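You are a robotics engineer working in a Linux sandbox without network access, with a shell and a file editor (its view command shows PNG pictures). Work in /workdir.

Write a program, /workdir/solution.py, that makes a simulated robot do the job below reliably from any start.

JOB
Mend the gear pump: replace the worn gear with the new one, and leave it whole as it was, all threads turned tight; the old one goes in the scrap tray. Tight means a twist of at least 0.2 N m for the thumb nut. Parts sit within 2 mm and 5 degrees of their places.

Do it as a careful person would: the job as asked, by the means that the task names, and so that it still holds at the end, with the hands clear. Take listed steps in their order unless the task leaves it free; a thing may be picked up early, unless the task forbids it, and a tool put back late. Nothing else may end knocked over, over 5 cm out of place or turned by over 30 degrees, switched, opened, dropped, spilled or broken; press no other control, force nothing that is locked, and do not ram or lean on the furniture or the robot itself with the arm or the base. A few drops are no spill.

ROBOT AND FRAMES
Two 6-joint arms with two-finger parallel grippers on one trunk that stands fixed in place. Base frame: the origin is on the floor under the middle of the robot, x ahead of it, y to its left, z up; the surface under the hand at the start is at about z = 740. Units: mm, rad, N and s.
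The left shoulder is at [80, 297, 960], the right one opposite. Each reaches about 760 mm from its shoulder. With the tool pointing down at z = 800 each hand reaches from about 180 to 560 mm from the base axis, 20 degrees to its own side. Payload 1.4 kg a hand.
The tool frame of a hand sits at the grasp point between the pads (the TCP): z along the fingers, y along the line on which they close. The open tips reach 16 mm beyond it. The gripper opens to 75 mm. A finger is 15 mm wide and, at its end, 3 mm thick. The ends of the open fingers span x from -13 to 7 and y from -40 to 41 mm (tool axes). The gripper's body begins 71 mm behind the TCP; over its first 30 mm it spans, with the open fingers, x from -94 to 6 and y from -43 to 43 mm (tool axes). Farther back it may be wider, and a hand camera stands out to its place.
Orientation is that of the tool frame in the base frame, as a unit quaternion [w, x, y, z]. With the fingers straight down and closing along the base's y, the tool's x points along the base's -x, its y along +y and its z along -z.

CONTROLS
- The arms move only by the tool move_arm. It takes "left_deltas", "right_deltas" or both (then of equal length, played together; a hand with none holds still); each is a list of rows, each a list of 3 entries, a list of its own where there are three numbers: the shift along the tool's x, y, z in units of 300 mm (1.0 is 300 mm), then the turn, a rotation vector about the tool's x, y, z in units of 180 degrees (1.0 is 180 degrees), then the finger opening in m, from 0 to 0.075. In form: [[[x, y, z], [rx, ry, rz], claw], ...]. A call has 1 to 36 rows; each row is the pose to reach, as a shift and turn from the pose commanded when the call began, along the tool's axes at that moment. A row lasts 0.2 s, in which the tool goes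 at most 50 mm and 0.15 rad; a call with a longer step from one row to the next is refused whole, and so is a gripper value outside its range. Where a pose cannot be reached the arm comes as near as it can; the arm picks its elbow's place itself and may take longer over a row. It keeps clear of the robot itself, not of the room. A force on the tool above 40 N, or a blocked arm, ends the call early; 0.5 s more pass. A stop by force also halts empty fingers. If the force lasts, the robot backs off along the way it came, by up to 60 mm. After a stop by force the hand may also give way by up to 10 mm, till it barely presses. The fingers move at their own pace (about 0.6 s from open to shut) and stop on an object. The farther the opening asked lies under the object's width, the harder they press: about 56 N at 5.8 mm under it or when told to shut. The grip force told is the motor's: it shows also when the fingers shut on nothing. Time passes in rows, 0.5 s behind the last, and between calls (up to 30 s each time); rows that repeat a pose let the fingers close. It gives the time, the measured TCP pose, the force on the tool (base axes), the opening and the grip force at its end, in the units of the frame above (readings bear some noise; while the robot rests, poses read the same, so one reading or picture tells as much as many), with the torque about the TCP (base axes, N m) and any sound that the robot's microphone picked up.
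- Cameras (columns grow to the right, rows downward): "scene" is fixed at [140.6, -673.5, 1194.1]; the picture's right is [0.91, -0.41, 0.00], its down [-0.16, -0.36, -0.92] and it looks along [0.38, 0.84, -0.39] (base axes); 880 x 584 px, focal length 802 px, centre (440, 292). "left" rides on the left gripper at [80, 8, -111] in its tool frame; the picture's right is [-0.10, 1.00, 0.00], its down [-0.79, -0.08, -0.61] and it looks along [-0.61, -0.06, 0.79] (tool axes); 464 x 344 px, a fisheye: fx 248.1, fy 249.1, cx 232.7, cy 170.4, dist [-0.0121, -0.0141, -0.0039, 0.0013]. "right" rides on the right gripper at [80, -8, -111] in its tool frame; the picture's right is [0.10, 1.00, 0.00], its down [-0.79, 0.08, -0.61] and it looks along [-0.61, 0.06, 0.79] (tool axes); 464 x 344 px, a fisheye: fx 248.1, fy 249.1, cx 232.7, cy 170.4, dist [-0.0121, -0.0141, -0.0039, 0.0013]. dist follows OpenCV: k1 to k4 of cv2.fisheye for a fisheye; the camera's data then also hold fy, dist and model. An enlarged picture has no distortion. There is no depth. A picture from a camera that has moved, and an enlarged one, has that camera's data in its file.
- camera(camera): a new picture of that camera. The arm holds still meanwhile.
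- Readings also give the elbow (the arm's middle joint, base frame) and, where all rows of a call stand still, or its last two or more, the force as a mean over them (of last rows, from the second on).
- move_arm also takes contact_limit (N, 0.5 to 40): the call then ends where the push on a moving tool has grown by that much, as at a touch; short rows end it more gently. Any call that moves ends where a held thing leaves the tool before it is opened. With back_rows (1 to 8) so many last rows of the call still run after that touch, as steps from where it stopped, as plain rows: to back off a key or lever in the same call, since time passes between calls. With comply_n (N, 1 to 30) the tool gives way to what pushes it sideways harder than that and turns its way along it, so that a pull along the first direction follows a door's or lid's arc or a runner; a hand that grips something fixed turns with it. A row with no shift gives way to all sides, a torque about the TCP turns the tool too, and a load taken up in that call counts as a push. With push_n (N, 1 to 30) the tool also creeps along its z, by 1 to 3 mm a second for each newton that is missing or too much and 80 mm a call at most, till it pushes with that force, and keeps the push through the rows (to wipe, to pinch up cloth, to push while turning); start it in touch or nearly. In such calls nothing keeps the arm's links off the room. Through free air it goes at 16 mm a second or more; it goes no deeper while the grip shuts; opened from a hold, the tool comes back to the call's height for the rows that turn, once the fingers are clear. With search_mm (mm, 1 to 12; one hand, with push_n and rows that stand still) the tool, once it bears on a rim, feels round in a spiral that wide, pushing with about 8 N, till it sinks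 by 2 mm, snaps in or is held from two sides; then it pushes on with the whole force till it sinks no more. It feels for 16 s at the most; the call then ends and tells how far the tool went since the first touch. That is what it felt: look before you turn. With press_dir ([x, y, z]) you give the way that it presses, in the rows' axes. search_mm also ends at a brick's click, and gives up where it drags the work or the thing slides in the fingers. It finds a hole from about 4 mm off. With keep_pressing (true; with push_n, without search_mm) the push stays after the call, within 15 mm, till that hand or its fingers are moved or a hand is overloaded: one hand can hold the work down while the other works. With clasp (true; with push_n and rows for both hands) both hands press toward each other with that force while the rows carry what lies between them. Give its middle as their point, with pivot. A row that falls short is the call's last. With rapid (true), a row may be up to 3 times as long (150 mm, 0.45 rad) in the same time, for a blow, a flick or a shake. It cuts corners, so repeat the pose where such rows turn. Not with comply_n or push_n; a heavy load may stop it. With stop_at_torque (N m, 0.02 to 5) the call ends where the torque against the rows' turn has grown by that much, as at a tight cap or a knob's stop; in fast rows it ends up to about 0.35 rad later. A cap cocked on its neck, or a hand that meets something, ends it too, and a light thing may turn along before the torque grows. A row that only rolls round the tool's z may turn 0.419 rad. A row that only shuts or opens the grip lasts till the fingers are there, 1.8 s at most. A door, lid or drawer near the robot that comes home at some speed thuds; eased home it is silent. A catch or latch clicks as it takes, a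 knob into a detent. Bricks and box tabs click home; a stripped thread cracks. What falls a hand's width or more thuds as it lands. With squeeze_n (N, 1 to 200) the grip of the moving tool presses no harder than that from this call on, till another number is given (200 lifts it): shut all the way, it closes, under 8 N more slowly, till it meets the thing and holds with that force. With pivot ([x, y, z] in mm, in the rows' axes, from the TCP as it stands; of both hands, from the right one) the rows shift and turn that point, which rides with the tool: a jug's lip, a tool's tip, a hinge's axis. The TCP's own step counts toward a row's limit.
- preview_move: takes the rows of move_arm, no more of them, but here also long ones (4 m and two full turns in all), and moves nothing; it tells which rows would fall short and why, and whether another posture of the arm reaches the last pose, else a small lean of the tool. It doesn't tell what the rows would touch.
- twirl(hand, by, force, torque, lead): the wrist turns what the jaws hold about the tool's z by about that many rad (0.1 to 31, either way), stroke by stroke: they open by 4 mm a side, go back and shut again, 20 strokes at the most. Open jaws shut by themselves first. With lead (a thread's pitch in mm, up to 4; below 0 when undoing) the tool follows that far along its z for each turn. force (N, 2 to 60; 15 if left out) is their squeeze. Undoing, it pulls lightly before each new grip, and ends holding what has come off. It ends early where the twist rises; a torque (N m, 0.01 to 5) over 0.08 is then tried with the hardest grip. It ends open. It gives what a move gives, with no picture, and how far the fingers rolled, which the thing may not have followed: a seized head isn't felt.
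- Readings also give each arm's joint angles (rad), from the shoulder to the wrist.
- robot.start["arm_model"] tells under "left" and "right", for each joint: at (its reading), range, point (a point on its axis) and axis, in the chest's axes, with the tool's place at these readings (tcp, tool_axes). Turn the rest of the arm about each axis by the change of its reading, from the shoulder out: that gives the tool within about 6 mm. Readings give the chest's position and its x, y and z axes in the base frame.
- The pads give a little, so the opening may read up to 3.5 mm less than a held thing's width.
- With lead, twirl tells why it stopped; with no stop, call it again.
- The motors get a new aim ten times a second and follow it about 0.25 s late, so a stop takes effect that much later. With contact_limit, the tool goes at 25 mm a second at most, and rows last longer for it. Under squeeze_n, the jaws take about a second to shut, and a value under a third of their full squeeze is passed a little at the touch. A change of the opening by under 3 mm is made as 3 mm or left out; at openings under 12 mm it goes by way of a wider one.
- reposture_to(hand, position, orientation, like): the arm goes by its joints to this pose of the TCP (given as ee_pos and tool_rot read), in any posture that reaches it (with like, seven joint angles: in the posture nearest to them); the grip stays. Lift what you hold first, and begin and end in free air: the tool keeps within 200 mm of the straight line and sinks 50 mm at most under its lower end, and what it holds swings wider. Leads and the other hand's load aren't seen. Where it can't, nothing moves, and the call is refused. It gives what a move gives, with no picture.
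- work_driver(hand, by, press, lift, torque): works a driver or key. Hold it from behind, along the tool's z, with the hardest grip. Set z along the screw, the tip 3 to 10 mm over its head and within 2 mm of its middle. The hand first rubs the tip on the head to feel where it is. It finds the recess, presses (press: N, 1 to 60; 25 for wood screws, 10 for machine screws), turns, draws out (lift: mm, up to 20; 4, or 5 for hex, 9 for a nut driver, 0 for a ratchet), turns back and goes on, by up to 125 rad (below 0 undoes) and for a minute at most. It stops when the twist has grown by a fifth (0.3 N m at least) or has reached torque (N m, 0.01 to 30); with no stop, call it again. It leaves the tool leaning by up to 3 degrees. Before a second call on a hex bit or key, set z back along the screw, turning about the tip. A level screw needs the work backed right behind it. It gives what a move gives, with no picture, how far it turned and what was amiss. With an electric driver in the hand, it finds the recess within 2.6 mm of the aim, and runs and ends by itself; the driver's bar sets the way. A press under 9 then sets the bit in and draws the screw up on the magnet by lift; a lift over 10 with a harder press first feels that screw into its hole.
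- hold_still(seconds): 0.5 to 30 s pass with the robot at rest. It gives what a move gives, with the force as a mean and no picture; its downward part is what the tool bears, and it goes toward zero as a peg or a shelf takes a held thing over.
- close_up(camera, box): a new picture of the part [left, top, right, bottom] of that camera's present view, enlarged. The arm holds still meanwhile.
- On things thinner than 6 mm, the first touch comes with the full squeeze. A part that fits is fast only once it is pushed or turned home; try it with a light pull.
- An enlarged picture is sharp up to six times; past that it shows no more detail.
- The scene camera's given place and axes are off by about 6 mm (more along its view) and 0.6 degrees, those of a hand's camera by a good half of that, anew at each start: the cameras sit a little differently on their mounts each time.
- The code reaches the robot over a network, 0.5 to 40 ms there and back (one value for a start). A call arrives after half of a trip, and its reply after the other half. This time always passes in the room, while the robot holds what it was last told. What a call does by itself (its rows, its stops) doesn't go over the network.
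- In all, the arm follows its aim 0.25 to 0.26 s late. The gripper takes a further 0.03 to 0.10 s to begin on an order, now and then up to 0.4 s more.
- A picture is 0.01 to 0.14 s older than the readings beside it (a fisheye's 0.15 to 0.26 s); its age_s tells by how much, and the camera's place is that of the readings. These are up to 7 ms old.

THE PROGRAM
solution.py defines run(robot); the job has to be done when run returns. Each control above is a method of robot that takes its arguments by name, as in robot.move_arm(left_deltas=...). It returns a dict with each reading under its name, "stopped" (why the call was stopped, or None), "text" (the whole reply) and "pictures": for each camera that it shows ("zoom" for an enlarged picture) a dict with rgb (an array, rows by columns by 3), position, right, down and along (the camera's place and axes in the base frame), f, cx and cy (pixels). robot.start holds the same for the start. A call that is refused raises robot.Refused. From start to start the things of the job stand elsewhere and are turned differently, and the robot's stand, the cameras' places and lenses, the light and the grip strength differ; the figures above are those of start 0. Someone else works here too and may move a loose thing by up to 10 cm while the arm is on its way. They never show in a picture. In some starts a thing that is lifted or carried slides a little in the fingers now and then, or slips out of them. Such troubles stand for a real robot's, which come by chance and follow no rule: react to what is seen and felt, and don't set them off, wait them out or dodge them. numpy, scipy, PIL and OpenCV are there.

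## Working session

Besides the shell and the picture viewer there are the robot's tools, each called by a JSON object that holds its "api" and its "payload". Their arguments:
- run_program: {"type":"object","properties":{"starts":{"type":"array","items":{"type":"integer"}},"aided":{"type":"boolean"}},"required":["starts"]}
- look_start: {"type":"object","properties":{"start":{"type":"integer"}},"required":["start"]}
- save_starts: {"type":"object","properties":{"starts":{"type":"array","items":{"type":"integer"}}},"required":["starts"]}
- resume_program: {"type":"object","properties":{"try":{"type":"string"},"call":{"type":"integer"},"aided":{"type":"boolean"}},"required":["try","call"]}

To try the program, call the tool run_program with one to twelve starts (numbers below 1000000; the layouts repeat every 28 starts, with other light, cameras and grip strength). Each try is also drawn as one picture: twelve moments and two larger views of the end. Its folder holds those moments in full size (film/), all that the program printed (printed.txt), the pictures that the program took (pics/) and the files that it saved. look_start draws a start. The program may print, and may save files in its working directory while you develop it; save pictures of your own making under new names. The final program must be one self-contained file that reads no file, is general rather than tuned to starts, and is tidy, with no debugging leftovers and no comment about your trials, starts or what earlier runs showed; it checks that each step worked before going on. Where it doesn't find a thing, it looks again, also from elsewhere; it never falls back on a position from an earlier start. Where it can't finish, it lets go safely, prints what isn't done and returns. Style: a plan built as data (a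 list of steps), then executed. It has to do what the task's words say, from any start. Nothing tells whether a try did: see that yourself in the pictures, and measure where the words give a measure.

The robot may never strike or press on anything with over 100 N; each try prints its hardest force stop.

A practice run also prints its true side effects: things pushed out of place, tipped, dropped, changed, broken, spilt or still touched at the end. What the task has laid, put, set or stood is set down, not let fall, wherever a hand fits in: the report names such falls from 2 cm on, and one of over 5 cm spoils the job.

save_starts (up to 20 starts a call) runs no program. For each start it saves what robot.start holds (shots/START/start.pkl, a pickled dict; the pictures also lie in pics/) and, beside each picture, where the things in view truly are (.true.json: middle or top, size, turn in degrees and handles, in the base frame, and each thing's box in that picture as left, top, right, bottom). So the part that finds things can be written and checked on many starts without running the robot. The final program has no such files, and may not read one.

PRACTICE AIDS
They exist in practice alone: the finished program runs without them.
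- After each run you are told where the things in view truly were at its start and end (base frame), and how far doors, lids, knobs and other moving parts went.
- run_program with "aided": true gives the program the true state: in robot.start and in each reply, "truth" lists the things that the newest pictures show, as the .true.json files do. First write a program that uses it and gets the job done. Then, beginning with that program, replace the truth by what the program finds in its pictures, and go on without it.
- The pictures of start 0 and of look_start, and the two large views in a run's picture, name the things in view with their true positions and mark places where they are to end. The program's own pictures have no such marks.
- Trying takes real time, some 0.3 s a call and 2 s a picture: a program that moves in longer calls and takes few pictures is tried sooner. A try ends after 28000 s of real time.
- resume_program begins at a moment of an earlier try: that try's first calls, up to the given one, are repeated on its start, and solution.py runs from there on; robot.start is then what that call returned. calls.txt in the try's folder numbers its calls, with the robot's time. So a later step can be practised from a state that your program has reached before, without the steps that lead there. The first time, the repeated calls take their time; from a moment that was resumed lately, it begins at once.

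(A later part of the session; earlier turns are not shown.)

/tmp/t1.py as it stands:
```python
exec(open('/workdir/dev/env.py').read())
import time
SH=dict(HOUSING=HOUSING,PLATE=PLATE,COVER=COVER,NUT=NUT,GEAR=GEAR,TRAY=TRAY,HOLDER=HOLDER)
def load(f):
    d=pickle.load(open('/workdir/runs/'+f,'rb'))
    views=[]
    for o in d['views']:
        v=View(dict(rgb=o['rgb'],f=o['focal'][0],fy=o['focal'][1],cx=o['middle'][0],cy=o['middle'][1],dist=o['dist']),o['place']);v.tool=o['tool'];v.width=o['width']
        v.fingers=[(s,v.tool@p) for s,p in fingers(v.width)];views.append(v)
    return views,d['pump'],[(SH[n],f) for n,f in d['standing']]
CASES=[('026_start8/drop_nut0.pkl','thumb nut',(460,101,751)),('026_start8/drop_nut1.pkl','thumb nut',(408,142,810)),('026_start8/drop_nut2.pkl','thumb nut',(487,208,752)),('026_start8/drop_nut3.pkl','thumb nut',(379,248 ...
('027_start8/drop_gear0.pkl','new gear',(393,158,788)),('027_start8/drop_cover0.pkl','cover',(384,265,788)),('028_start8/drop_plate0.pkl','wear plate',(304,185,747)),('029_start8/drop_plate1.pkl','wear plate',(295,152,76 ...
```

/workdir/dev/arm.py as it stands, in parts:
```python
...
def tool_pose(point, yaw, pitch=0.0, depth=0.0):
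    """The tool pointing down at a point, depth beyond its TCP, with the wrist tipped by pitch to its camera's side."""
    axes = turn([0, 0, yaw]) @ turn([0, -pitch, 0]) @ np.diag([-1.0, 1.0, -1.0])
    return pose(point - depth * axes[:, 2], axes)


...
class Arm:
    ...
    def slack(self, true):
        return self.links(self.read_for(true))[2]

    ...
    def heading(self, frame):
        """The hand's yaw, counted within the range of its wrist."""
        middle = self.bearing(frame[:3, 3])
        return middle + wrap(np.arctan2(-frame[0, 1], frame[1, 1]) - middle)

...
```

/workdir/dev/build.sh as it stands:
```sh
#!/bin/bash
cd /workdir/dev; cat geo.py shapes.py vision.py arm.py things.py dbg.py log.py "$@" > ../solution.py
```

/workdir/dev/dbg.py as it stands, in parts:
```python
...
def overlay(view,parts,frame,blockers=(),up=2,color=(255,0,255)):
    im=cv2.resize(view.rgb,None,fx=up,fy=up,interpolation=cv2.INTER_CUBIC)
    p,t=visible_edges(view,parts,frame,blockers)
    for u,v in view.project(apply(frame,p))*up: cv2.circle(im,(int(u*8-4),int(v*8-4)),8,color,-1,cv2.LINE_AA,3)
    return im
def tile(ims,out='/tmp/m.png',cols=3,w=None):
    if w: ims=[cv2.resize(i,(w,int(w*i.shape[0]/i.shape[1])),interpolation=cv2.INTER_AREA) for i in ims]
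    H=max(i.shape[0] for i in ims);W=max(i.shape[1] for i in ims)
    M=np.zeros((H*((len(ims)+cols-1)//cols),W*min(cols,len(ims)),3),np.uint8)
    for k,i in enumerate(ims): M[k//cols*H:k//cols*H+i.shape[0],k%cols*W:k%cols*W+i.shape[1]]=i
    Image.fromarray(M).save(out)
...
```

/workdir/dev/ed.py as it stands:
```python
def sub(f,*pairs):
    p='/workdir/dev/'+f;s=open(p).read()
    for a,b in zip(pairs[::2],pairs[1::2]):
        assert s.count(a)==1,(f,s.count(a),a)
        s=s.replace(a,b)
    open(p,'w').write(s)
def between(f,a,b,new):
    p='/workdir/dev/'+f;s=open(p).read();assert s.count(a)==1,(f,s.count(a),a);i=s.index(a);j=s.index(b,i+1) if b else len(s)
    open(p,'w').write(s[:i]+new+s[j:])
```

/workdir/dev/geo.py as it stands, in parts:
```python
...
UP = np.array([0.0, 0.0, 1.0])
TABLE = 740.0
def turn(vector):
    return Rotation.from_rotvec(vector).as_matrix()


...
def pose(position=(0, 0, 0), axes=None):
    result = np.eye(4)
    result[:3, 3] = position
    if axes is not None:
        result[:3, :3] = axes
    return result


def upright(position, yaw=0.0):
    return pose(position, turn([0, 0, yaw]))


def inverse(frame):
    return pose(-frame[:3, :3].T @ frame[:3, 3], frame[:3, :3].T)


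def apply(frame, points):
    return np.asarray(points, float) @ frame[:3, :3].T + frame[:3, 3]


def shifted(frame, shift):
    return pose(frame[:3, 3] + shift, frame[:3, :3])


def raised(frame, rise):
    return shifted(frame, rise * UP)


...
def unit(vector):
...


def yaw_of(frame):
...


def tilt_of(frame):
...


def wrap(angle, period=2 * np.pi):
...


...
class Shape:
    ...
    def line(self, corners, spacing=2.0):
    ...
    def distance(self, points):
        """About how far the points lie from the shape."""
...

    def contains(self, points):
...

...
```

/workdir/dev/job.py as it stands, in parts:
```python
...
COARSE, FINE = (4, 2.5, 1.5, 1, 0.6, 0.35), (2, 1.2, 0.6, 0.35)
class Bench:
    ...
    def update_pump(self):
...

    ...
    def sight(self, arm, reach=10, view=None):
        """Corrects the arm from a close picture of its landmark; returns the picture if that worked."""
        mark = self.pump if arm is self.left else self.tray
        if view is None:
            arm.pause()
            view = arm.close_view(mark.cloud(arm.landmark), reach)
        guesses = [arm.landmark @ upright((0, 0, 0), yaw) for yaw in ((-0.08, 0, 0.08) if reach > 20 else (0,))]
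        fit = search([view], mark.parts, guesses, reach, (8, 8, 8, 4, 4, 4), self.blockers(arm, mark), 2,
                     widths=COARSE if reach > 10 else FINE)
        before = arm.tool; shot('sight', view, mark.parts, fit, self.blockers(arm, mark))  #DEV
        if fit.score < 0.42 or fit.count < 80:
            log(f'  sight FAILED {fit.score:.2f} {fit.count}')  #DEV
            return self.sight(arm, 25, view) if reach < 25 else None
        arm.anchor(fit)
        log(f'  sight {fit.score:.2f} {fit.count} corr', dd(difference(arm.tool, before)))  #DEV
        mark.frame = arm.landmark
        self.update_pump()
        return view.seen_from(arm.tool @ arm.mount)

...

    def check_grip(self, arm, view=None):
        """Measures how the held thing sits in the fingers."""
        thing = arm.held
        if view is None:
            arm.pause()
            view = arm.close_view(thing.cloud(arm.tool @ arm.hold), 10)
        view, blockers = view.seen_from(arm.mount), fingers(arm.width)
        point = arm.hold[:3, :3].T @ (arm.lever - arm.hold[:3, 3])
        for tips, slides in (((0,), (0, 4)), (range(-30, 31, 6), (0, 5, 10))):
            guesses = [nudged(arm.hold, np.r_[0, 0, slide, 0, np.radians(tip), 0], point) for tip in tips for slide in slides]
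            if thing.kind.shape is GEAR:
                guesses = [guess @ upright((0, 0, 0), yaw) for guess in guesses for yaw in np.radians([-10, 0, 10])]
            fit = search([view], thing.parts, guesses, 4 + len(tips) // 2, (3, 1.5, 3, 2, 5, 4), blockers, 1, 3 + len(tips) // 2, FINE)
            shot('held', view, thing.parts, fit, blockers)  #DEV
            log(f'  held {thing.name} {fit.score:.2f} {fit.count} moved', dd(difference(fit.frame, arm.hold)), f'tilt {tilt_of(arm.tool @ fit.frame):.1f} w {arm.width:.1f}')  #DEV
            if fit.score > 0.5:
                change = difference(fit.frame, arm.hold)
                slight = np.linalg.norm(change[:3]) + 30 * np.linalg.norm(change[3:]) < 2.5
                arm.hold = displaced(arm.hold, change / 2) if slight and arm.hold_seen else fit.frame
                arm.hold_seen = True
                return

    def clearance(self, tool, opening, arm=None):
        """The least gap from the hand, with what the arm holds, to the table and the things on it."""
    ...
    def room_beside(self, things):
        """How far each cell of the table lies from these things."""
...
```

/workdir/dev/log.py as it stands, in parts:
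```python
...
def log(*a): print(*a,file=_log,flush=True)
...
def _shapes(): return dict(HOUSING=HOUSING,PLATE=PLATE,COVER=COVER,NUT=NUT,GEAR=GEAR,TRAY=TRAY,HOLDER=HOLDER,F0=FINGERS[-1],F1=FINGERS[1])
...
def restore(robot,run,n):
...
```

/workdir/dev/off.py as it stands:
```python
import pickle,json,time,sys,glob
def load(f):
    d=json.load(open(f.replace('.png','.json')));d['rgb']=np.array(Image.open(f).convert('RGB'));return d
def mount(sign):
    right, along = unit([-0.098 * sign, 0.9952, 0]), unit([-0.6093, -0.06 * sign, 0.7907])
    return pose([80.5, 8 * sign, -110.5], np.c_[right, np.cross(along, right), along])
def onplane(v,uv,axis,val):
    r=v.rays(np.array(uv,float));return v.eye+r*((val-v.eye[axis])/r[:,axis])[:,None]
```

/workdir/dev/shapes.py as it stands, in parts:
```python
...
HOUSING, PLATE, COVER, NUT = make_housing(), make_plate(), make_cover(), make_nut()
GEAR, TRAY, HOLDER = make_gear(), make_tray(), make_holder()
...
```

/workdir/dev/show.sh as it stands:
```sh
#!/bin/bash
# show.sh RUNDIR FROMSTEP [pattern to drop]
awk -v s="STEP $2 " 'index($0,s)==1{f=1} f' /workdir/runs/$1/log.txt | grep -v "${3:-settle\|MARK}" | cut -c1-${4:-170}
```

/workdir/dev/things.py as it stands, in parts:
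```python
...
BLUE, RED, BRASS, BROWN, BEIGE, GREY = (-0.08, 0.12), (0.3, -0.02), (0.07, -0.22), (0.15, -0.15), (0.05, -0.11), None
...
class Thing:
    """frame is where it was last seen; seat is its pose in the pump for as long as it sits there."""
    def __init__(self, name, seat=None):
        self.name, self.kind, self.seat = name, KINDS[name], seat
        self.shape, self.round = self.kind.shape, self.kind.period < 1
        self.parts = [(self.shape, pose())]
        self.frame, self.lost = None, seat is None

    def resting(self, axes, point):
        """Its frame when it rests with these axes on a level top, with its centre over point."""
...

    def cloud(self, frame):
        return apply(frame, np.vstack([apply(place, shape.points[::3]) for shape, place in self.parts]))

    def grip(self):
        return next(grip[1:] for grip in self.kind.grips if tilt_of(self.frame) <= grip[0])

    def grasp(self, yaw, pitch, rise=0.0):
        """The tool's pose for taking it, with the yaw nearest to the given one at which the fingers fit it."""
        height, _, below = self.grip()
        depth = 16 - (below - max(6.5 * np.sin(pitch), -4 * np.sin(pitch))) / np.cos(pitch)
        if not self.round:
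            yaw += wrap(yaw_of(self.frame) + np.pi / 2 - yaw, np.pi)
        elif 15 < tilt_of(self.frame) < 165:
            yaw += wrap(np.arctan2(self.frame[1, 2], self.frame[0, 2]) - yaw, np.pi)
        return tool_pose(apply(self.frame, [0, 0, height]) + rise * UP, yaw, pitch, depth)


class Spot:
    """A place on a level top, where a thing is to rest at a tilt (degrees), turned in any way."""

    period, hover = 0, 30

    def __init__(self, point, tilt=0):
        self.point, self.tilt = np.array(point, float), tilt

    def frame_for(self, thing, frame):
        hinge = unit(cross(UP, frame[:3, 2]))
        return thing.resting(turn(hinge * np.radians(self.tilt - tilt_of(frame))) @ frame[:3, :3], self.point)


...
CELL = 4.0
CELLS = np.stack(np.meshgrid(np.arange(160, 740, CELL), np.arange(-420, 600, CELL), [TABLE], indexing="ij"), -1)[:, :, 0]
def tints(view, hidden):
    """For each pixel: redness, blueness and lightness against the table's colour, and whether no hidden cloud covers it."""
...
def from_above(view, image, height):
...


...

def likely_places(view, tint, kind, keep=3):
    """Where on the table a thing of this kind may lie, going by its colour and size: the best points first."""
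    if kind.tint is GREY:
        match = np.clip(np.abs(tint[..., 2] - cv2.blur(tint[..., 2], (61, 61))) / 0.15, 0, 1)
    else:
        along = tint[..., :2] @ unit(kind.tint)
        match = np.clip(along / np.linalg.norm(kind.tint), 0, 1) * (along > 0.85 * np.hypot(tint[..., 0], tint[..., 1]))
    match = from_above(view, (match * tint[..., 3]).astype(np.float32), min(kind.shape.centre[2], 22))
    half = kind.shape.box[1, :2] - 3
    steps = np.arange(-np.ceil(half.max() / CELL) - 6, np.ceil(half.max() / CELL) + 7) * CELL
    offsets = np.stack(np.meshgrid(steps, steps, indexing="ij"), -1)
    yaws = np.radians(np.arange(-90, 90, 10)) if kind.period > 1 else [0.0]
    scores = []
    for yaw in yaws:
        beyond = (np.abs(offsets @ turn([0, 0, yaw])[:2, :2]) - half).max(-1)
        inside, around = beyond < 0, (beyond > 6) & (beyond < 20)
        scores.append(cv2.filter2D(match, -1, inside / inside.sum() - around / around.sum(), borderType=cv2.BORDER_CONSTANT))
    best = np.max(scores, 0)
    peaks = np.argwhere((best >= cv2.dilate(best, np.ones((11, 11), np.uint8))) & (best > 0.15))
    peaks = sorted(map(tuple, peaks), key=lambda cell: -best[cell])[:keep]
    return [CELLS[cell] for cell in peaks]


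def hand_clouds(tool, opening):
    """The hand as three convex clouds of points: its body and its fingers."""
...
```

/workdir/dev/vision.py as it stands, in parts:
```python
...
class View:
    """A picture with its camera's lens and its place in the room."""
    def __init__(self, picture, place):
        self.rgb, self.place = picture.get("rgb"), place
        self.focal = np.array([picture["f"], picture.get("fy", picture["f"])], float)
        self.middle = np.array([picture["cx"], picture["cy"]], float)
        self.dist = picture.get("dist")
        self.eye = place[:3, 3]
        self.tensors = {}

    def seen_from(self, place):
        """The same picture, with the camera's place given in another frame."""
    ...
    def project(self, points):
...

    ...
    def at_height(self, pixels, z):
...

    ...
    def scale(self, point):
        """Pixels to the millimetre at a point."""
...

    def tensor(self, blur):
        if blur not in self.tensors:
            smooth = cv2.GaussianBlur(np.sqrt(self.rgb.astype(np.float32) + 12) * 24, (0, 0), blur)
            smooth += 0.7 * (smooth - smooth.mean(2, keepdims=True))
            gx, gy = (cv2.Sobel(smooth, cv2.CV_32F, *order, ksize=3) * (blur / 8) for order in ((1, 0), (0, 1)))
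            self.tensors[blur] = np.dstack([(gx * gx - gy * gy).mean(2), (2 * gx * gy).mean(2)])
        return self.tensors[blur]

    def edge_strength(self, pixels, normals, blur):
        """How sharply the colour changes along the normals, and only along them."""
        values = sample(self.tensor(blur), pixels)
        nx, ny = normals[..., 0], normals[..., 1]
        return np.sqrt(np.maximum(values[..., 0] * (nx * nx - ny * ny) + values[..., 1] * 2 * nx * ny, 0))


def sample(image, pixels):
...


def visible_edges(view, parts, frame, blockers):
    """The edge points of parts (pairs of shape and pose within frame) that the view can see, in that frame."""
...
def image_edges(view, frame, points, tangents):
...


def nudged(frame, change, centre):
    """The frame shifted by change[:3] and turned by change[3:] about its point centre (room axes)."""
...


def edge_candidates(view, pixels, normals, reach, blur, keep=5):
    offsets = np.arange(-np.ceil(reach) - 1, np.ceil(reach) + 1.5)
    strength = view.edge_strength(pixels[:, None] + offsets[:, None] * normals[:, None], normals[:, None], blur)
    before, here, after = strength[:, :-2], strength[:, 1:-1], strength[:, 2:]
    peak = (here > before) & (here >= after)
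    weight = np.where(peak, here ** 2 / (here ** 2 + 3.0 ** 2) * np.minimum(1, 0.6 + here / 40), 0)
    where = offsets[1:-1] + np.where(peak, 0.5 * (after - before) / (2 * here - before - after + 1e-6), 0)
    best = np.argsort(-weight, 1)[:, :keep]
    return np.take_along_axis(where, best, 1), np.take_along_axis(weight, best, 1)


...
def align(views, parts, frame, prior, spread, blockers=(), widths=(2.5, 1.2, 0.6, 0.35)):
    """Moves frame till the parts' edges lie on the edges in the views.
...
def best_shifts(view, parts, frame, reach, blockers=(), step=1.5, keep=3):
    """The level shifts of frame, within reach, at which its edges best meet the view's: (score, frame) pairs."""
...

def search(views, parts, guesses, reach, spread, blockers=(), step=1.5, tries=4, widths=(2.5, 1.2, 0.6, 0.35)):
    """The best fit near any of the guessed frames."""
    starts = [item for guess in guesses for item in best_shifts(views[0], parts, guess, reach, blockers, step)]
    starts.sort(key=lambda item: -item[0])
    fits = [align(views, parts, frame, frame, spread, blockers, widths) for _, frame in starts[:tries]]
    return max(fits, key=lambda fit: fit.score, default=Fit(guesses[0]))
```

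```bash
cat > /tmp/t2.py <<'EOF'
exec(open('/tmp/t1.py').read())
def tumbles(self):
    for tilt in np.radians(range(0, 181 if self.round else 76, 15)):
        for lean in np.linspace(0, 2 * np.pi, max(1, int(24 * np.sin(tilt))), endpoint=False):
            for spin in np.arange(0, self.kind.period - 0.1, np.radians(15)) if self.kind.period else [0]:
                yield turn([tilt * np.cos(lean), tilt * np.sin(lean), 0]) @ turn([0, 0, spin])

def edge_scores(view, parts, frame, shifts, blockers, step, most=160):
    points, tangents = visible_edges(view, parts, frame, blockers)
    if len(points) < 10:
        return np.zeros(len(shifts), np.float32)
    pick = np.linspace(0, len(points) - 1, min(len(points), most)).astype(int)
    _, normals = image_edges(view, frame, points[pick], tangents[pick])
    world = apply(frame, points[pick])
    blur = float(np.clip(np.round(0.6 * step * view.scale(world.mean(0))), 1, 6))
    strength = view.edge_strength(view.project(world + shifts[:, None]), normals, blur)
    return (strength / (strength + 4)).mean(1)

def unexplained(view, known, blockers):
    """copy of the view without known edges"""
    mask = np.ones(view.rgb.shape[:2], np.uint8)
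    points, tangents = visible_edges(view, known, pose(), blockers)
    for a, b in zip(view.project(points - 1.7 * tangents), view.project(points + 1.7 * tangents)):
        cv2.line(mask, np.int32(a), np.int32(b), 0, 3)
    return mask

def colour_mask(view, kind):
    colour = np.log(cv2.GaussianBlur(view.rgb.astype(np.float32), (0, 0), 0.8) + 8)
    colour -= np.median(colour.reshape(-1, 3), 0)
    tint = np.dstack([colour[..., 0] - colour[..., 1], colour[..., 2] - colour[..., 1]])
    if kind.tint is GREY: match = (np.hypot(tint[..., 0], tint[..., 1]) < 0.07).astype(np.float32)
    else:
        along = tint @ unit(kind.tint)
        match = np.clip(along / np.linalg.norm(kind.tint), 0, 1) * (along > 0.85 * np.hypot(tint[..., 0], tint[..., 1]))
    return match.astype(np.float32)

def locate(views, thing, middle, standing, first=3):
    parts, centre = thing.parts, thing.shape.centre
    coarse = []
    for v in views:
        c = copy.copy(v); c.tensors = {}
        m = cv2.GaussianBlur(cv2.dilate(colour_mask(v, thing.kind), np.ones((9, 9), np.uint8)), (0, 0), 2)
        k = cv2.GaussianBlur(unexplained(v, standing, v.fingers).astype(np.float32), (0, 0), 1.5)
        for blur in range(1, 7): c.tensors[float(blur)] = v.tensor(float(blur)) * ((m * (0.15+0.85*k)) ** 2)[..., None]
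        coarse.append(c)
    step = 3 if thing.round else 5
    t=time.time()
    starts = [item for axes in tumbles(thing) for item in best_shifts(coarse[first], parts, pose(middle - axes @ centre, axes), 110, (), step)]
    starts.sort(key=lambda item: -item[0])
    t1=time.time()
    second = []
    for score, frame in starts[:300]:
        shifts = np.arange(-48, 49, 3.0)[:, None] * unit(apply(frame, centre) - views[first].eye)
        scores = sum(edge_scores(v, parts, frame, shifts, (), step, 80) for v in coarse)
        second.append((scores.max(), shifted(frame, shifts[scores.argmax()])))
    second.sort(key=lambda item: -item[0])
    t2=time.time()
    fits = [align(views, parts, frame, frame, (8, 8, 8, 10, 10, 10), standing, (4, 2.5, 1.5, 1, 0.6, 0.35)) for _, frame in second[:16]]
    print('  times', t1-t, t2-t1, time.time()-t2)
    for (s,_),f in list(zip(second,fits))[:16:2]: print(f'   {s:.2f} {f.score:.2f} {f.count}', apply(f.frame, thing.shape.box.mean(0)), round(tilt_of(f.frame)))
    return max(fits, key=lambda f: f.score)
ims=[]
for k in map(int,sys.argv[1:]):
    f,name,true=CASES[k]
    views,pump,standing=load(f);thing=Thing(name)
    fit=locate(views,thing,pump[:3,3]+45*UP,standing)
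    print(f,name,true,f'{fit.score:.2f}',fit.count,apply(fit.frame,thing.shape.box.mean(0)),round(tilt_of(fit.frame)))
    ims+=[overlay(v,thing.parts,fit.frame,standing,1) for v in views]
tile(ims,cols=4,w=340)
EOF
cd /tmp; python t2.py 0 1 2 3 4 5 6 7 8 | grep -v "^   "
```

```text
  times 8.646549701690674 1.142340898513794 0.7308812141418457
026_start8/drop_nut0.pkl thumb nut (460, 101, 751) 0.60 554 [464.27 105.61 751.53] 69
  times 8.769211530685425 1.0808570384979248 0.7664093971252441
026_start8/drop_nut1.pkl thumb nut (408, 142, 810) 0.71 525 [410.26 146.11 810.23] 1
  times 9.047131299972534 1.1182630062103271 0.8044440746307373
026_start8/drop_nut2.pkl thumb nut (487, 208, 752) 0.70 530 [410.16 146.41 810.23] 1
  times 8.896710872650146 1.103529930114746 0.7326765060424805
026_start8/drop_nut3.pkl thumb nut (379, 248, 757) 0.70 529 [410.29 146.83 810.32] 1
  times 19.248105764389038 2.3173024654388428 0.9248800277709961
027_start8/drop_gear0.pkl new gear (393, 158, 788) 0.50 1022 [395.05 162.04 788.04] 90
  times 14.610854148864746 2.2652781009674072 0.7087368965148926
027_start8/drop_cover0.pkl cover (384, 265, 788) 0.40 709 [513.48  52.2  751.49] 65
  times 14.218061923980713 1.9500930309295654 0.6642882823944092
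028_start8/drop_plate0.pkl wear plate (304, 185, 747) 0.73 1244 [305.69 189.07 747.12] 5
  times 14.12375783920288 1.9528181552886963 0.6359643936157227
029_start8/drop_plate1.pkl wear plate (295, 152, 763) 0.45 739 [522.16 197.39 731.57] 65
  times 14.331601619720459 2.4377543926239014 0.7286462783813477
029_start8/drop_cover1.pkl cover (385, 225, 808) 0.28 834 [533.33 148.29 729.02] 64
```

```bash
cd /tmp; python - <<'EOF'
s=open('/tmp/t2.py').read()
s=s.replace("""    strength = view.edge_strength(view.project(world + shifts[:, None]), normals, blur)
    return (strength / (strength + 4)).mean(1)
""","""    values = sample(view.tensor(blur), view.project(world + shifts[:, None]))
    nx, ny = normals.T
    along = values[..., 0] * (nx * nx - ny * ny) + values[..., 1] * 2 * nx * ny
    strength = np.sqrt(np.abs(along))
    return (np.sign(along) * strength / (strength + 4)).mean(1)

def best_shifts(view, parts, frame, reach, blockers=(), step=1.5, keep=3):
    line = np.arange(-np.ceil(reach / step), np.ceil(reach / step) + 1) * step
    shifts = np.stack(np.meshgrid(line, line, [0.0]), -1).reshape(-1, 3)
    scores = edge_scores(view, parts, frame, shifts, blockers, step, 80).reshape(len(line), -1).astype(np.float32)
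    peaks = np.flatnonzero(scores >= cv2.dilate(scores, np.ones((5, 5), np.uint8)))
    return [(scores.flat[k], shifted(frame, shifts[k])) for k in peaks[np.argsort(-scores.flat[peaks])][:keep]]

def gaps(thing, frame, shifts, standing):
    points = (thing.cloud(frame) + shifts[:, None]).reshape(-1, 3)
    gap = points[:, 2] - TABLE
    for shape, place in standing:
        if np.linalg.norm(place[:3,3]-frame[:3,3])<200: gap = np.minimum(gap, shape.distance(apply(inverse(place), points)))
    gap = gap.reshape(len(shifts), -1)
    return (gap.min(1) < 12) & (gap.min(1) > -8) & ((gap < -0.5).mean(1) < 0.25)
""")
s=s.replace("for v in coarse)\n","for v in coarse) * gaps(thing, frame, shifts, standing)\n")
s=s.replace("    fit=locate(","    standing+=prev if k<4 else []\n    fit=locate(")
s=s.replace("    ims+=[over","    prev.append((thing.shape,fit.frame))\n    ims+=[over")
s=s.replace("ims=[]\n","ims=[];prev=[]\n")
open('/tmp/t2.py','w').write(s)
EOF
python t2.py 0 1 2 3 4 > a.txt & python t2.py 5 6 7 8 > b.txt; wait; grep -v "^   " a.txt; cat b.txt
```

```text
  times 4.677411794662476 1.3083398342132568 0.5987718105316162
026_start8/drop_nut0.pkl thumb nut (460, 101, 751) 0.61 580 [464.29 105.61 751.51] 70
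  times 3.912379264831543 1.2091410160064697 0.7035033702850342
026_start8/drop_nut1.pkl thumb nut (408, 142, 810) 0.71 525 [410.26 146.11 810.23] 1
  times 4.197141647338867 1.3041560649871826 0.6841495037078857
026_start8/drop_nut2.pkl thumb nut (487, 208, 752) 0.71 485 [410.54 146.51 810.18] 0
  times 4.209841012954712 1.3132314682006836 0.666050910949707
026_start8/drop_nut3.pkl thumb nut (379, 248, 757) 0.70 462 [410.79 147.12 810.21] 1
  times 8.695823431015015 2.5371267795562744 0.9240062236785889
027_start8/drop_gear0.pkl new gear (393, 158, 788) 0.42 1108 [383.23 166.76 788.08] 91
  times 12.02303409576416 3.441392660140991 0.8071990013122559
   1.23 0.13 518 [490.33  83.16 797.99] 76
   1.18 0.15 581 [491.88  90.04 794.49] 78
   1.13 0.15 558 [487.44  99.03 802.24] 81
   1.12 0.12 534 [491.8   78.63 768.69] 80
   1.10 0.15 782 [497.77  60.43 769.86] 73
   1.07 0.15 578 [476.29  85.42 805.06] 83
   1.06 0.12 499 [489.2   87.48 808.51] 80
   1.04 0.11 496 [490.97  68.93 793.5 ] 75
027_start8/drop_cover0.pkl cover (384, 265, 788) 0.47 1430 [384.59 270.59 788.37] 41
  times 9.576029300689697 2.556471109390259 0.7707977294921875
   3.11 0.73 1245 [305.69 189.07 747.13] 5
   2.00 0.73 1245 [305.69 189.07 747.13] 5
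   1.02 0.31 736 [507.65 176.53 760.5 ] 63
   0.94 0.15 1213 [310.59 190.55 766.21] 24
   0.93 0.41 605 [503.86 246.19 773.35] 65
   0.89 0.33 660 [497.17 238.03 787.57] 82
   0.86 0.16 1067 [319.37 154.48 804.86] 76
   0.84 0.12 1038 [305.61 178.14 801.94] 58
028_start8/drop_plate0.pkl wear plate (304, 185, 747) 0.73 1245 [305.69 189.07 747.13] 5
  times 9.253016710281372 2.400590419769287 0.7190816402435303
   2.12 0.58 1086 [296.72 155.5  762.41] 20
   1.56 0.58 1086 [296.72 155.5  762.4 ] 20
   1.21 0.16 973 [294.8  180.39 775.42] 20
   1.11 0.30 731 [509.85 171.58 754.96] 63
   1.04 0.36 659 [505.85  62.79 754.13] 62
   0.96 0.20 1000 [296.15 177.82 761.08] 20
   0.87 0.34 733 [496.18 183.91 783.48] 63
   0.84 0.28 736 [505.97 206.94 770.98] 63
029_start8/drop_plate1.pkl wear plate (295, 152, 763) 0.58 1086 [296.72 155.5  762.4 ] 20
  times 8.690773010253906 3.159973382949829 0.8131375312805176
   1.36 0.22 695 [497.04  84.92 793.06] 81
   1.26 0.12 849 [488.84 111.73 770.81] 76
   1.25 0.15 575 [474.8   83.2  806.24] 83
   1.15 0.11 542 [499.94  71.02 778.98] 83
   1.13 0.17 587 [495.84  68.02 764.77] 87
   1.11 0.13 582 [494.95  66.77 761.63] 86
   1.08 0.12 660 [497.45  56.4  769.78] 74
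   1.06 0.15 606 [485.69 104.28 792.23] 82
029_start8/drop_cover1.pkl cover (385, 225, 808) 0.32 1549 [387.18 228.96 809.14] 38
```

```bash
cd /tmp; python t2.py 4 5 8 | grep -v "^   "
```

```text
  times 9.100703239440918 2.6611239910125732 0.9320192337036133
027_start8/drop_gear0.pkl new gear (393, 158, 788) 0.42 1108 [383.23 166.76 788.08] 91
  times 8.932067394256592 2.981130838394165 0.7304282188415527
027_start8/drop_cover0.pkl cover (384, 265, 788) 0.47 1430 [384.59 270.59 788.37] 41
  times 8.632637739181519 2.92197322845459 0.739177942276001
029_start8/drop_cover1.pkl cover (385, 225, 808) 0.32 1549 [387.18 228.96 809.14] 38
```

View /tmp/m.png

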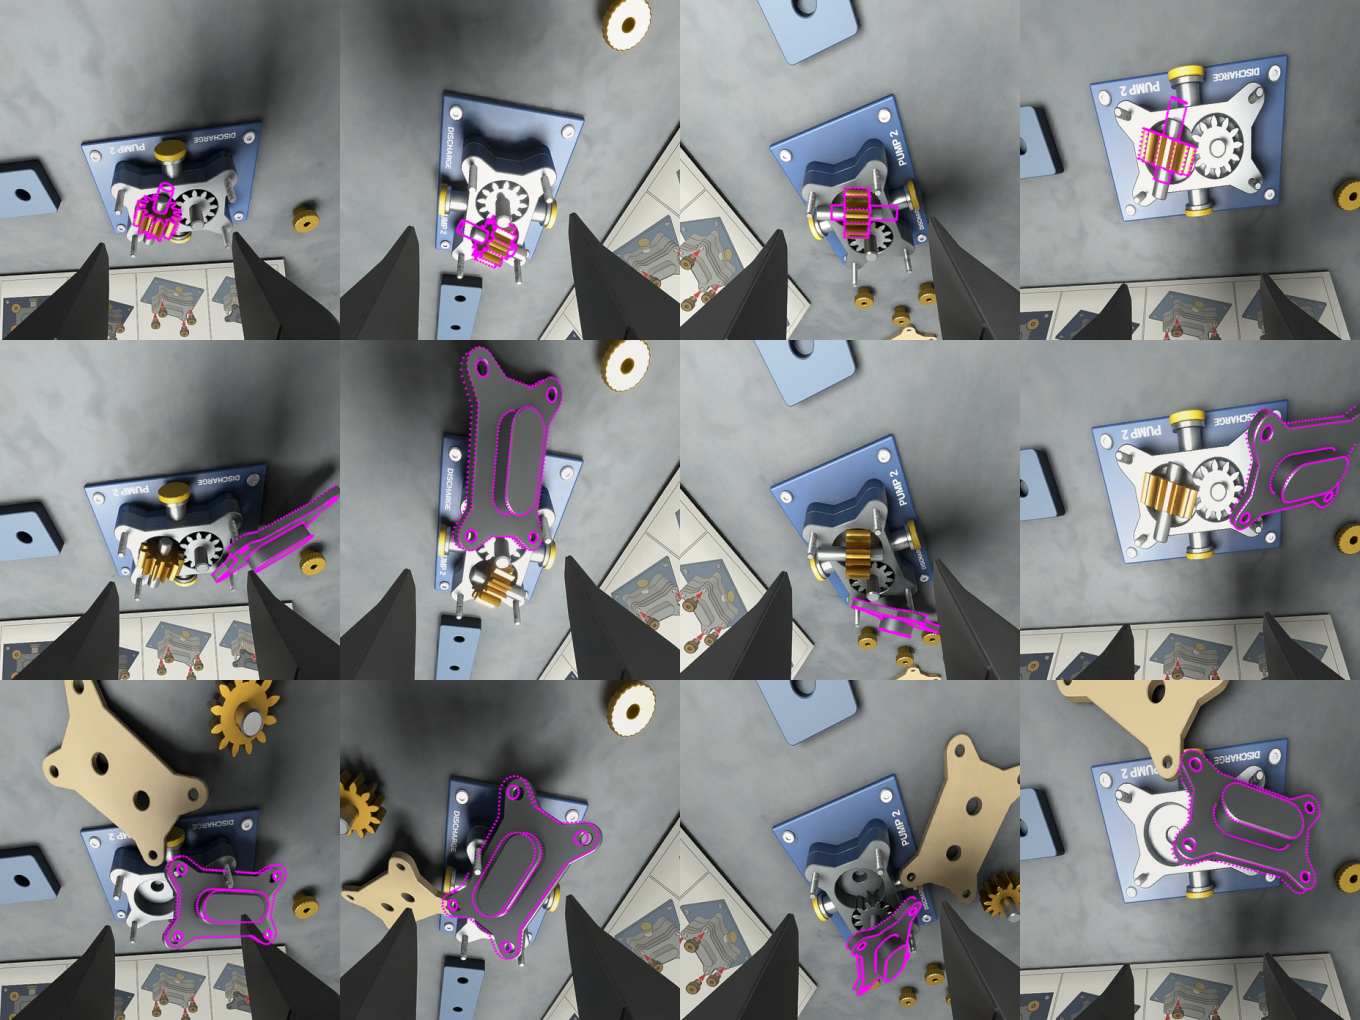

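```bash
cd /workdir/dev; ./show.sh 025_start15 14 "settle\|MARK\|sight" | head -20; grep -n "way \|down" ../runs/025_start15/log.txt | head; grep MARK ../runs/025_start15/log.txt | tail -2
cat > /workdir/dev/offjob.py <<'EOF'
import os
os.chdir('/tmp')
for _f in ('geo','shapes','vision','arm','things','dbg','log','job','steps'): exec(open('/workdir/dev/'+_f+'.py').read())
class Fake:
    start={};Refused=Exception
def state(run,n): return restore(Fake(),run,n)[0]
EOF
```

```text
STEP 14 put the wear plate back call 459 t 964.5
  direct wear plate cost 1.87 [31. 15.]
  look wear plate False 0.10 299/332 at [540.01 548.44 742.38] tilt 2 yaw -49
  look wear plate False 0.12 347/348 at [540.82 512.81 740.21] tilt 1 yaw 3
TROUBLE the wear plate was not seen where it had been
  look wear plate True 0.89 351/351 at [594.14 514.37 740.41] tilt 0 yaw 121
  direct wear plate cost inf [0. 0.]
TROUBLE neither arm can bring the wear plate to its place
  direct wear plate cost inf [0. 0.]
TROUBLE neither arm can bring the wear plate to its place
  direct wear plate cost inf [0. 0.]
TROUBLE neither arm can bring the wear plate to its place
59:  down [-0.8  0.1  1.  -0.1 -0.1  0.1] [ 0.5 -0.2  4.2]
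98:  down [-0.1  1.2  2.9  0.  -0.2 -0.2] [-0.2  0.6  3.6]
137:  down [ 2.6  0.7  2.2 -0.4 -0.2 -0.2] [0.4 0.2 2.7]
176:  down [ 2.9  1.4  1.7  0.3 -0.6 -0.2] [5.4 2.8 0.9]
179:  way 1.6708456309940534 [-89.21  10.  ] [312.  12. 740.]
190:  down [-0.  -0.7  1.7  0.  -0.1  0.1] [ 0.6 -0.2  3.6]
193:  way 1.8853625451405067 [-89.21  15.  ] [516. 516. 740.]
204:  down [ 1.   0.6  0.8  0.2 -0.2  0.2] [-2.1 -1.1  2.4]
212:  way 0.9115465550403814 [15.01 15.  ] [ 328. -128.  740.]
223:  down [ 0.2 -0.1  2.3 -0.2 -0.1 -0. ] [-1.5  2.3  3.4]
MARK call 399 t 885.7 next step 13
MARK call 459 t 964.5 next step 14
```

```bash
cat > /tmp/t3.py <<'EOF'
exec(open('/workdir/dev/offjob.py').read())
job=state('025_start15',459);arm=job.left;p=job.plate
for t in job.things: print(t.name,t.frame[:3,3],round(np.degrees(yaw_of(t.frame))))
p.frame=upright((594,514,740),np.radians(121))
for pitch in range(15,60,5):
    tool=p.grasp(0.4,np.radians(pitch));p.lost=True
    print(pitch,np.degrees(arm.heading(tool)).round(),arm.slack(tool).round(),arm.slack(raised(tool,35)).round(),job.clearance(tool,75).round(1))
print(job.clutter[((np.array([594,514])-CELLS[0,0,:2])/CELL).astype(int)[0],((np.array([594,514])-CELLS[0,0,:2])/CELL).astype(int)[1]])
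im=np.uint8(np.dstack([job.clutter,(job.bare_votes>0)*120,(job.room_beside(job.standing())<=0)*255]))[::-1,::-1]
tile([np.ascontiguousarray(im),np.array(Image.open('/workdir/runs/025_start15/film/'+sorted(os.listdir('/workdir/runs/025_start15/film'))[-1]).convert('RGB'))],cols=2,w=760)
EOF
python /tmp/t3.py
```

```text
pump [437.   281.55 740.  ] -180
gear holder [415.42  63.6  740.63] 91
scrap tray [540.42 -99.19 740.  ] 92
new gear [437.13 263.56 751.  ] 166
worn gear [543.05 -98.34 743.05] 122
sound gear [436.86 299.55 751.  ] -150
wear plate [516. 516. 740.] -59
cover [312.  12. 740.] -134
thumb nut [368. 432. 740.] -45
thumb nut [412. 480. 740.] -46
thumb nut [452. 428. 740.] -50
thumb nut [368. 528. 740.] -30
15 31.0 -16.0 -20.0 -1.6
20 31.0 6.0 2.0 -1.7
25 31.0 28.0 24.0 -1.7
30 31.0 50.0 47.0 -1.7
35 31.0 72.0 69.0 -1.7
40 31.0 92.0 90.0 -1.7
45 31.0 112.0 110.0 -8.5
50 31.0 130.0 130.0 -14.7
55 31.0 146.0 147.0 -27.1
0.0
```

View /tmp/m.png

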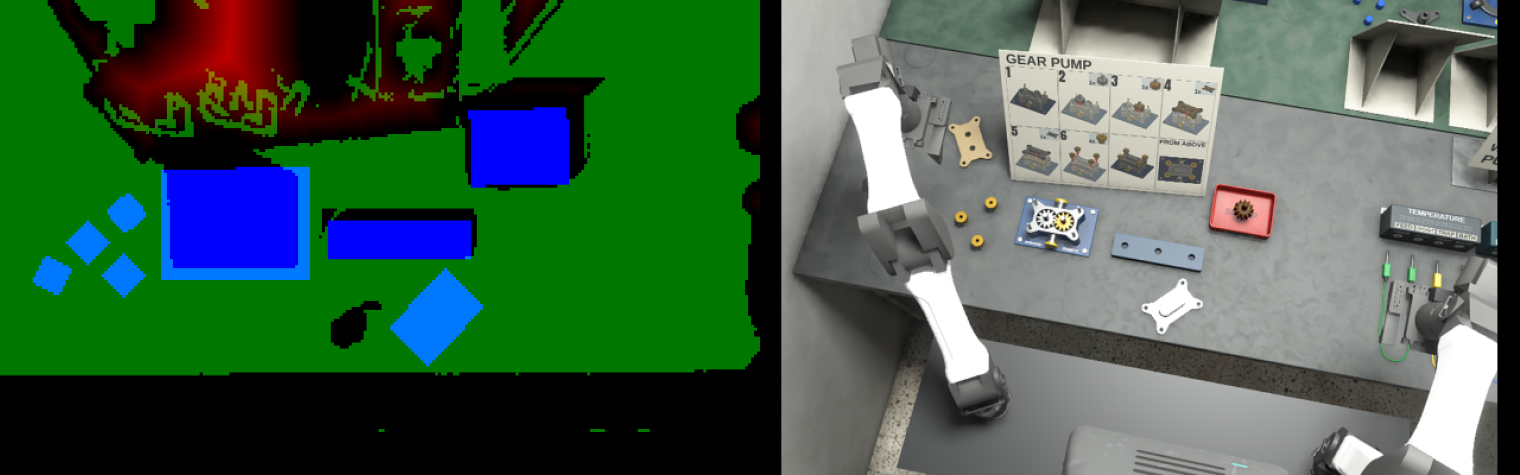

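```bash
cd /workdir/dev; cp -r /workdir/dev /tmp/dev_backup_1; cat > /tmp/e.py <<'EOF'
exec(open('/workdir/dev/ed.py').read())
sub('vision.py',
"""        self.tensors = {}

    def seen_from""","""        self.tensors, self.weights = {}, 1.0

    def heeding(self, weights):
        \"\"\"The same picture, with its edges counting only as much as each pixel's weight.\"\"\"
        view = copy.copy(self)
        view.tensors, view.weights = {}, weights
        return view

    def seen_from""",
"""ksize=3) * (blur / 8) for order in ((1, 0), (0, 1)))
            self.tensors[blur] = np.dstack([(gx * gx - gy * gy).mean(2), (2 * gx * gy).mean(2)])
""","""ksize=3) * (blur / 8) for order in ((1, 0), (0, 1)))
            self.tensors[blur] = np.dstack([part.mean(2) * self.weights ** 2 for part in (gx * gx - gy * gy, 2 * gx * gy)])
""")
between('vision.py','def best_shifts(','def search(','''def shift_scores(view, parts, frame, shifts, blockers, step, most=160):
    """How well the parts' edges meet the view's at each shift of frame, blurred to suit the step between the shifts."""
    points, tangents = visible_edges(view, parts, frame, blockers)
    if len(points) < 10:
        return np.zeros(len(shifts), np.float32)
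    pick = np.linspace(0, len(points) - 1, min(len(points), most)).astype(int)
    _, normals = image_edges(view, frame, points[pick], tangents[pick])
    world = apply(frame, points[pick])
    blur = float(np.clip(np.round(0.6 * step * view.scale(world.mean(0))), 1, 6))
    strength = view.edge_strength(view.project(world + shifts[:, None]), normals, blur)
    return (strength / (strength + 4)).mean(1).astype(np.float32)


def best_shifts(view, parts, frame, reach, blockers=(), step=1.5, most=160):
    """The level shifts of frame, within reach, at which its edges best meet the view's: (score, frame) pairs."""
    line = np.arange(-np.ceil(reach / step), np.ceil(reach / step) + 1) * step
    shifts = np.stack(np.meshgrid(line, line, [0.0]), -1).reshape(-1, 3)
    scores = shift_scores(view, parts, frame, shifts, blockers, step, most).reshape(len(line), -1)
    peaks = np.flatnonzero((scores >= cv2.dilate(scores, np.ones((5, 5), np.uint8))) & (scores > 0))
    return [(scores.flat[k], shifted(frame, shifts[k])) for k in peaks[np.argsort(-scores.flat[peaks])][:3]]


''')
sub('things.py',
"""        self.frame, self.lost = None, seat is None
""","""        self.frame, self.lost = None, seat is None
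        self.play, self.endwise = 20, False
""",
"""    def cloud(self, frame):""",'''    def tumbles(self):
        """All the ways in which a fall may have left it turned, in coarse steps."""
        for tilt in np.radians(range(0, 181 if self.round else 76, 15)):
            for lean in np.linspace(0, 2 * np.pi, max(1, int(24 * np.sin(tilt))), endpoint=False):
                for spin in np.arange(0, max(self.kind.period - 0.1, 0.1), np.radians(15)):
                    yield turn([tilt * np.cos(lean), tilt * np.sin(lean), 0]) @ turn([0, 0, spin])

    def cloud(self, frame):''')
between('things.py','    def grip(self):','class Spot:','''    def grip(self):
        if self.endwise:
            return self.shape.box[1, 2] / 2, self.shape.box[1, 2], 7
        return next(grip[1:] for grip in self.kind.grips if tilt_of(self.frame) <= grip[0])

    def opening(self):
        return min(75, self.grip()[1] + self.play)

    def grasp(self, yaw, pitch, rise=0.0):
        """The tool's pose for taking it, with the yaw nearest to the given one at which the fingers fit it."""
        height, _, below = self.grip()
        depth = 16 - (below - max(6.5 * np.sin(pitch), -4 * np.sin(pitch))) / np.cos(pitch)
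        lean = None
        if not self.round:
            yaw += wrap(yaw_of(self.frame) + np.pi / 2 - yaw, np.pi)
            lean = self.frame[:3, :3] @ turn([0, 0, -yaw_of(self.frame)]) if tilt_of(self.frame) > 3 else None
        elif 15 < tilt_of(self.frame) < 165:
            yaw += wrap(np.arctan2(self.frame[1, 2], self.frame[0, 2]) + self.endwise * np.pi / 2 - yaw, np.pi)
        return pose(apply(self.frame, [0, 0, height]), lean) @ tool_pose(rise * UP, yaw, pitch, depth)


''')
between('things.py','def likely_places(','    match = from_above(','''def colour_match(tint, kind):
    along = tint[..., :2] @ unit(kind.tint)
    return np.clip(along / np.linalg.norm(kind.tint), 0, 1) * (along > 0.85 * np.hypot(tint[..., 0], tint[..., 1]))


def likely_places(view, tint, kind, keep=3):
    """Where on the table a thing of this kind may lie, going by its colour and size: the best points first."""
    if kind.tint is GREY:
        match = np.clip(np.abs(tint[..., 2] - cv2.blur(tint[..., 2], (61, 61))) / 0.15, 0, 1)
    else:
        match = colour_match(tint, kind)
''')
sub('job.py',
"""    def check_grip(self""",'''    def unexplained(self, view, thing, hand):
        """A view in which only those edges count that may be the lost thing's."""
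        tint = tints(view, hand)
        weights = np.ones(tint.shape[:2]) if thing.kind.tint is GREY else ndimage.maximum_filter(colour_match(tint, thing.kind), 9)
        pixels = np.stack(np.meshgrid(np.arange(tint.shape[1]), np.arange(tint.shape[0])), -1)
        cells = (view.at_height(pixels, TABLE) - CELLS[0, 0])[..., :2] / CELL
        weights *= ndimage.map_coordinates(ndimage.maximum_filter(self.clutter, 9), cells.T, order=0, mode="nearest").T == 0
        points, tangents = visible_edges(view, [(other.shape, other.frame) for other in self.standing()], pose(), ())
        for start, end in zip(*(np.int32(view.project(points + way * tangents)) for way in (-1.7, 1.7))):
            cv2.line(weights, start, end, 0.15, 3)
        return view.heeding(cv2.GaussianBlur(np.float32(weights * tint[..., 3]), (0, 0), 1.5))

    def may_rest(self, thing, frame, shifts):
        """At which shifts of frame the thing is close by the pump, and not inside the table or anything else."""
        rim = thing.cloud(frame) + shifts[:, None]
        core = (rim + apply(frame, thing.shape.centre) + shifts[:, None]) / 2
        inside = np.any([other.shape.contains(apply(inverse(other.frame), core)) for other in self.standing(thing)], 0)
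        near = HOUSING.distance(apply(inverse(self.pump.frame), rim.reshape(-1, 3))).reshape(len(shifts), -1).min(1)
        return (near < (50 if thing.round else 20)) & (rim[..., 2].min(1) > TABLE - 8) & (inside.mean(1) < 0.3)

    def fit_fallen(self, thing, views, heeded):
        """The best fit in any posture at the pump: places found in the first view are followed along its rays in the others."""
        centre, step = thing.shape.centre, 3 if thing.round else 5
        guesses = [pose(self.pump.frame[:3, 3] + 45 * UP - axes @ centre, axes) for axes in thing.tumbles()]
        starts = [item for guess in guesses for item in best_shifts(heeded[0], thing.parts, guess, 120, (), step, 80)]
        placed = []
        for _, frame in sorted(starts, key=lambda item: -item[0])[:400]:
            shifts = np.outer(np.arange(-48, 49, 3), unit(apply(frame, centre) - views[0].eye))
            scores = sum(shift_scores(view, thing.parts, frame, shifts, (), step, 80) for view in heeded)
            scores *= self.may_rest(thing, frame, shifts)
            placed.append((scores.max(), shifted(frame, shifts[scores.argmax()])))
        frames = [frame for _, frame in sorted(placed, key=lambda item: -item[0])[:16]]
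        if thing.shape is GEAR:
            frames += [frame @ pose([0, 0, 42], turn([np.pi, 0, 0])) for frame in frames]
        blockers = [(other.shape, other.frame) for other in self.standing()]
        fits = [align(views, thing.parts, frame, frame, (8, 8, 8, 10, 10, 10), blockers, COARSE) for frame in frames]
        return max(fits, key=lambda fit: fit.score * self.may_rest(thing, fit.frame, np.zeros((1, 3)))[0])

    def check_grip(self''')
EOF
python /tmp/e.py; cat > /tmp/t4.py <<'EOF'
exec(open('/workdir/dev/offjob.py').read());exec(open('/workdir/dev/off.py').read())
exec(open('/tmp/t1.py').read().split('\n',1)[1])
ims=[]
job=None
for k in map(int,sys.argv[1:]):
    f,name,true=CASES[k]
    views,pump,standing=load(f)
    if k in (0,4,6,7) or job is None: job=state('025_start8',571 if k<4 else 412)
    job.pump.frame=pump;job.update_pump()
    thing=job.nuts[k] if k<4 else {'new gear':job.new_gear,'cover':job.cover,'wear plate':job.plate}[name]
    thing.lost=True;thing.play=20;thing.endwise=False
    views=[views[i] for i in (3,0,1,2)];t=time.time()
    heeded=[job.unexplained(v,thing,hand_clouds(v.tool,v.width)) for v in views]
    fit=job.fit_fallen(thing,views,heeded)
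    print(f,name,true,f'{fit.score:.2f}',fit.count,apply(fit.frame,thing.shape.box.mean(0)),round(tilt_of(fit.frame)),round(time.time()-t))
    thing.frame,thing.lost=fit.frame,False
    ims+=[overlay(views[0],thing.parts,fit.frame,standing,1),np.uint8(views[0].rgb*heeded[0].weights[...,None])]
tile(ims,f'/tmp/m{sys.argv[1]}.png',cols=4,w=340)
EOF
cd /tmp; python t4.py 0 1 2 3 6 > a.txt 2>&1 & python t4.py 4 5 7 8 > b.txt 2>&1; wait; cat a.txt b.txt
```

```text
026_start8/drop_nut0.pkl thumb nut (460, 101, 751) 0.60 554 [464.27 105.61 751.53] 69 8
026_start8/drop_nut1.pkl thumb nut (408, 142, 810) 0.71 525 [410.26 146.11 810.23] 1 7
026_start8/drop_nut2.pkl thumb nut (487, 208, 752) 0.56 593 [490.05 213.16 752.03] 179 7
026_start8/drop_nut3.pkl thumb nut (379, 248, 757) 0.58 360 [381.54 253.25 756.44] 73 7
028_start8/drop_plate0.pkl wear plate (304, 185, 747) 0.73 1140 [305.69 189.06 747.12] 5 16
027_start8/drop_gear0.pkl new gear (393, 158, 788) 0.50 1012 [395.05 162.04 787.98] 90 16
027_start8/drop_cover0.pkl cover (384, 265, 788) 0.20 984 [353.98 182.92 776.87] 81 17
029_start8/drop_plate1.pkl wear plate (295, 152, 763) 0.58 1086 [296.72 155.5  762.4 ] 20 16
029_start8/drop_cover1.pkl cover (385, 225, 808) 0.20 774 [421.34 191.32 795.77] 79 17
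```

```bash
cd /workdir/dev; cat > /tmp/e.py <<'EOF'
exec(open('/workdir/dev/ed.py').read())
sub('vision.py',
'''        """How sharply the colour changes along the normals, and only along them."""''',
'''        """How sharply the colour changes along the normals; below zero where it changes more across them."""''',
"""        return np.sqrt(np.maximum(values[..., 0] * (nx * nx - ny * ny) + values[..., 1] * 2 * nx * ny, 0))
""","""        along = values[..., 0] * (nx * nx - ny * ny) + values[..., 1] * 2 * nx * ny
        return np.sign(along) * np.sqrt(np.abs(along))
""",
"""    strength = view.edge_strength(pixels[:, None] + offsets[:, None] * normals[:, None], normals[:, None], blur)
""","""    strength = view.edge_strength(pixels[:, None] + offsets[:, None] * normals[:, None], normals[:, None], blur).clip(0)
""",
"""    return (strength / (strength + 4)).mean(1).astype(np.float32)""",
"""    return (np.maximum(strength, SIGNED * strength) / (np.abs(strength) + 4)).mean(1).astype(np.float32)""")
EOF
python /tmp/e.py; cd /tmp; sed -i 's/^ims=\[\]/ims=[];SIGNED=1/' t4.py; python t4.py 0 1 2 3 6 > a.txt 2>&1 & python t4.py 4 5 7 8 > b.txt 2>&1; wait; cat a.txt b.txt
cat > /tmp/t5.py <<'EOF'
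exec(open('/workdir/dev/offjob.py').read())
import glob,random
SH=_shapes();random.seed(1);rng=np.random.default_rng(0)
fs=glob.glob('/workdir/runs/02[35]_start*/o/*.pkl');random.shuffle(fs)
res={};cnt={}
for f in fs:
    tag=f.split('_')[-1][:-4]
    if cnt.get(tag,0)>=50 or tag.startswith(('bore','seated')): continue
    d=pickle.load(open(f,'rb'))
    v=View(dict(rgb=cv2.imdecode(d['jpg'],1),f=d['focal'][0],fy=d['focal'][1],cx=d['middle'][0],cy=d['middle'][1],dist=d['dist']),d['place'])
    parts=[(SH[n],p) for n,p in d['parts']];bl=[(SH[n],p) for n,p in d['blockers']]
    ref=align([v],parts,d['frame'],d['frame'],(1,1,1,1,1,1),bl,(0.6,0.35))
    if ref.score<0.5: continue
    cnt[tag]=cnt.get(tag,0)+1
    reach=5 if tag=='held' else 14
    g=nudged(d['frame'],np.r_[rng.uniform(-1,1,2)*reach*0.8,rng.normal()*2,rng.normal(size=3)*np.radians([1.5,1.5,3])],parts[0][0].centre)
    for SIGNED in (0,1):
        fit=search([v],parts,[g],reach,(8,8,4,3,3,6),bl,1 if tag=='held' else 1.5 if tag!='sight' else 2,4,FINE if parts[0][0] in (NUT,GEAR) or tag=='held' else COARSE)
        res.setdefault(tag,[0,0])[SIGNED]+=fit.score>ref.score-0.06
for t in res: print(t,cnt[t],res[t])
EOF
python t5.py
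```

```text
026_start8/drop_nut0.pkl thumb nut (460, 101, 751) 0.61 579 [464.29 105.62 751.51] 70 8
026_start8/drop_nut1.pkl thumb nut (408, 142, 810) 0.71 525 [410.22 146.1  810.24] 1 7
026_start8/drop_nut2.pkl thumb nut (487, 208, 752) 0.56 593 [490.05 213.16 752.03] 179 7
026_start8/drop_nut3.pkl thumb nut (379, 248, 757) 0.58 363 [381.55 253.29 756.37] 73 8
028_start8/drop_plate0.pkl wear plate (304, 185, 747) 0.73 1140 [305.69 189.06 747.12] 5 15
027_start8/drop_gear0.pkl new gear (393, 158, 788) 0.49 994 [395.02 162.09 787.92] 91 16
027_start8/drop_cover0.pkl cover (384, 265, 788) 0.47 1430 [384.59 270.59 788.37] 41 17
029_start8/drop_plate1.pkl wear plate (295, 152, 763) 0.58 1083 [296.72 155.51 762.4 ] 20 15
029_start8/drop_cover1.pkl cover (385, 225, 808) 0.32 1550 [387.18 228.97 809.15] 38 15
sight 50 [49, 49]
held 50 [50, 50]
gearholder 40 [40, 40]
thumbnut 50 [50, 50]
newgear 50 [50, 50]
wearplate 27 [27, 27]
worngear 47 [47, 47]
scraptray 36 [35, 35]
pump 20 [20, 20]
cover 26 [26, 26]
```

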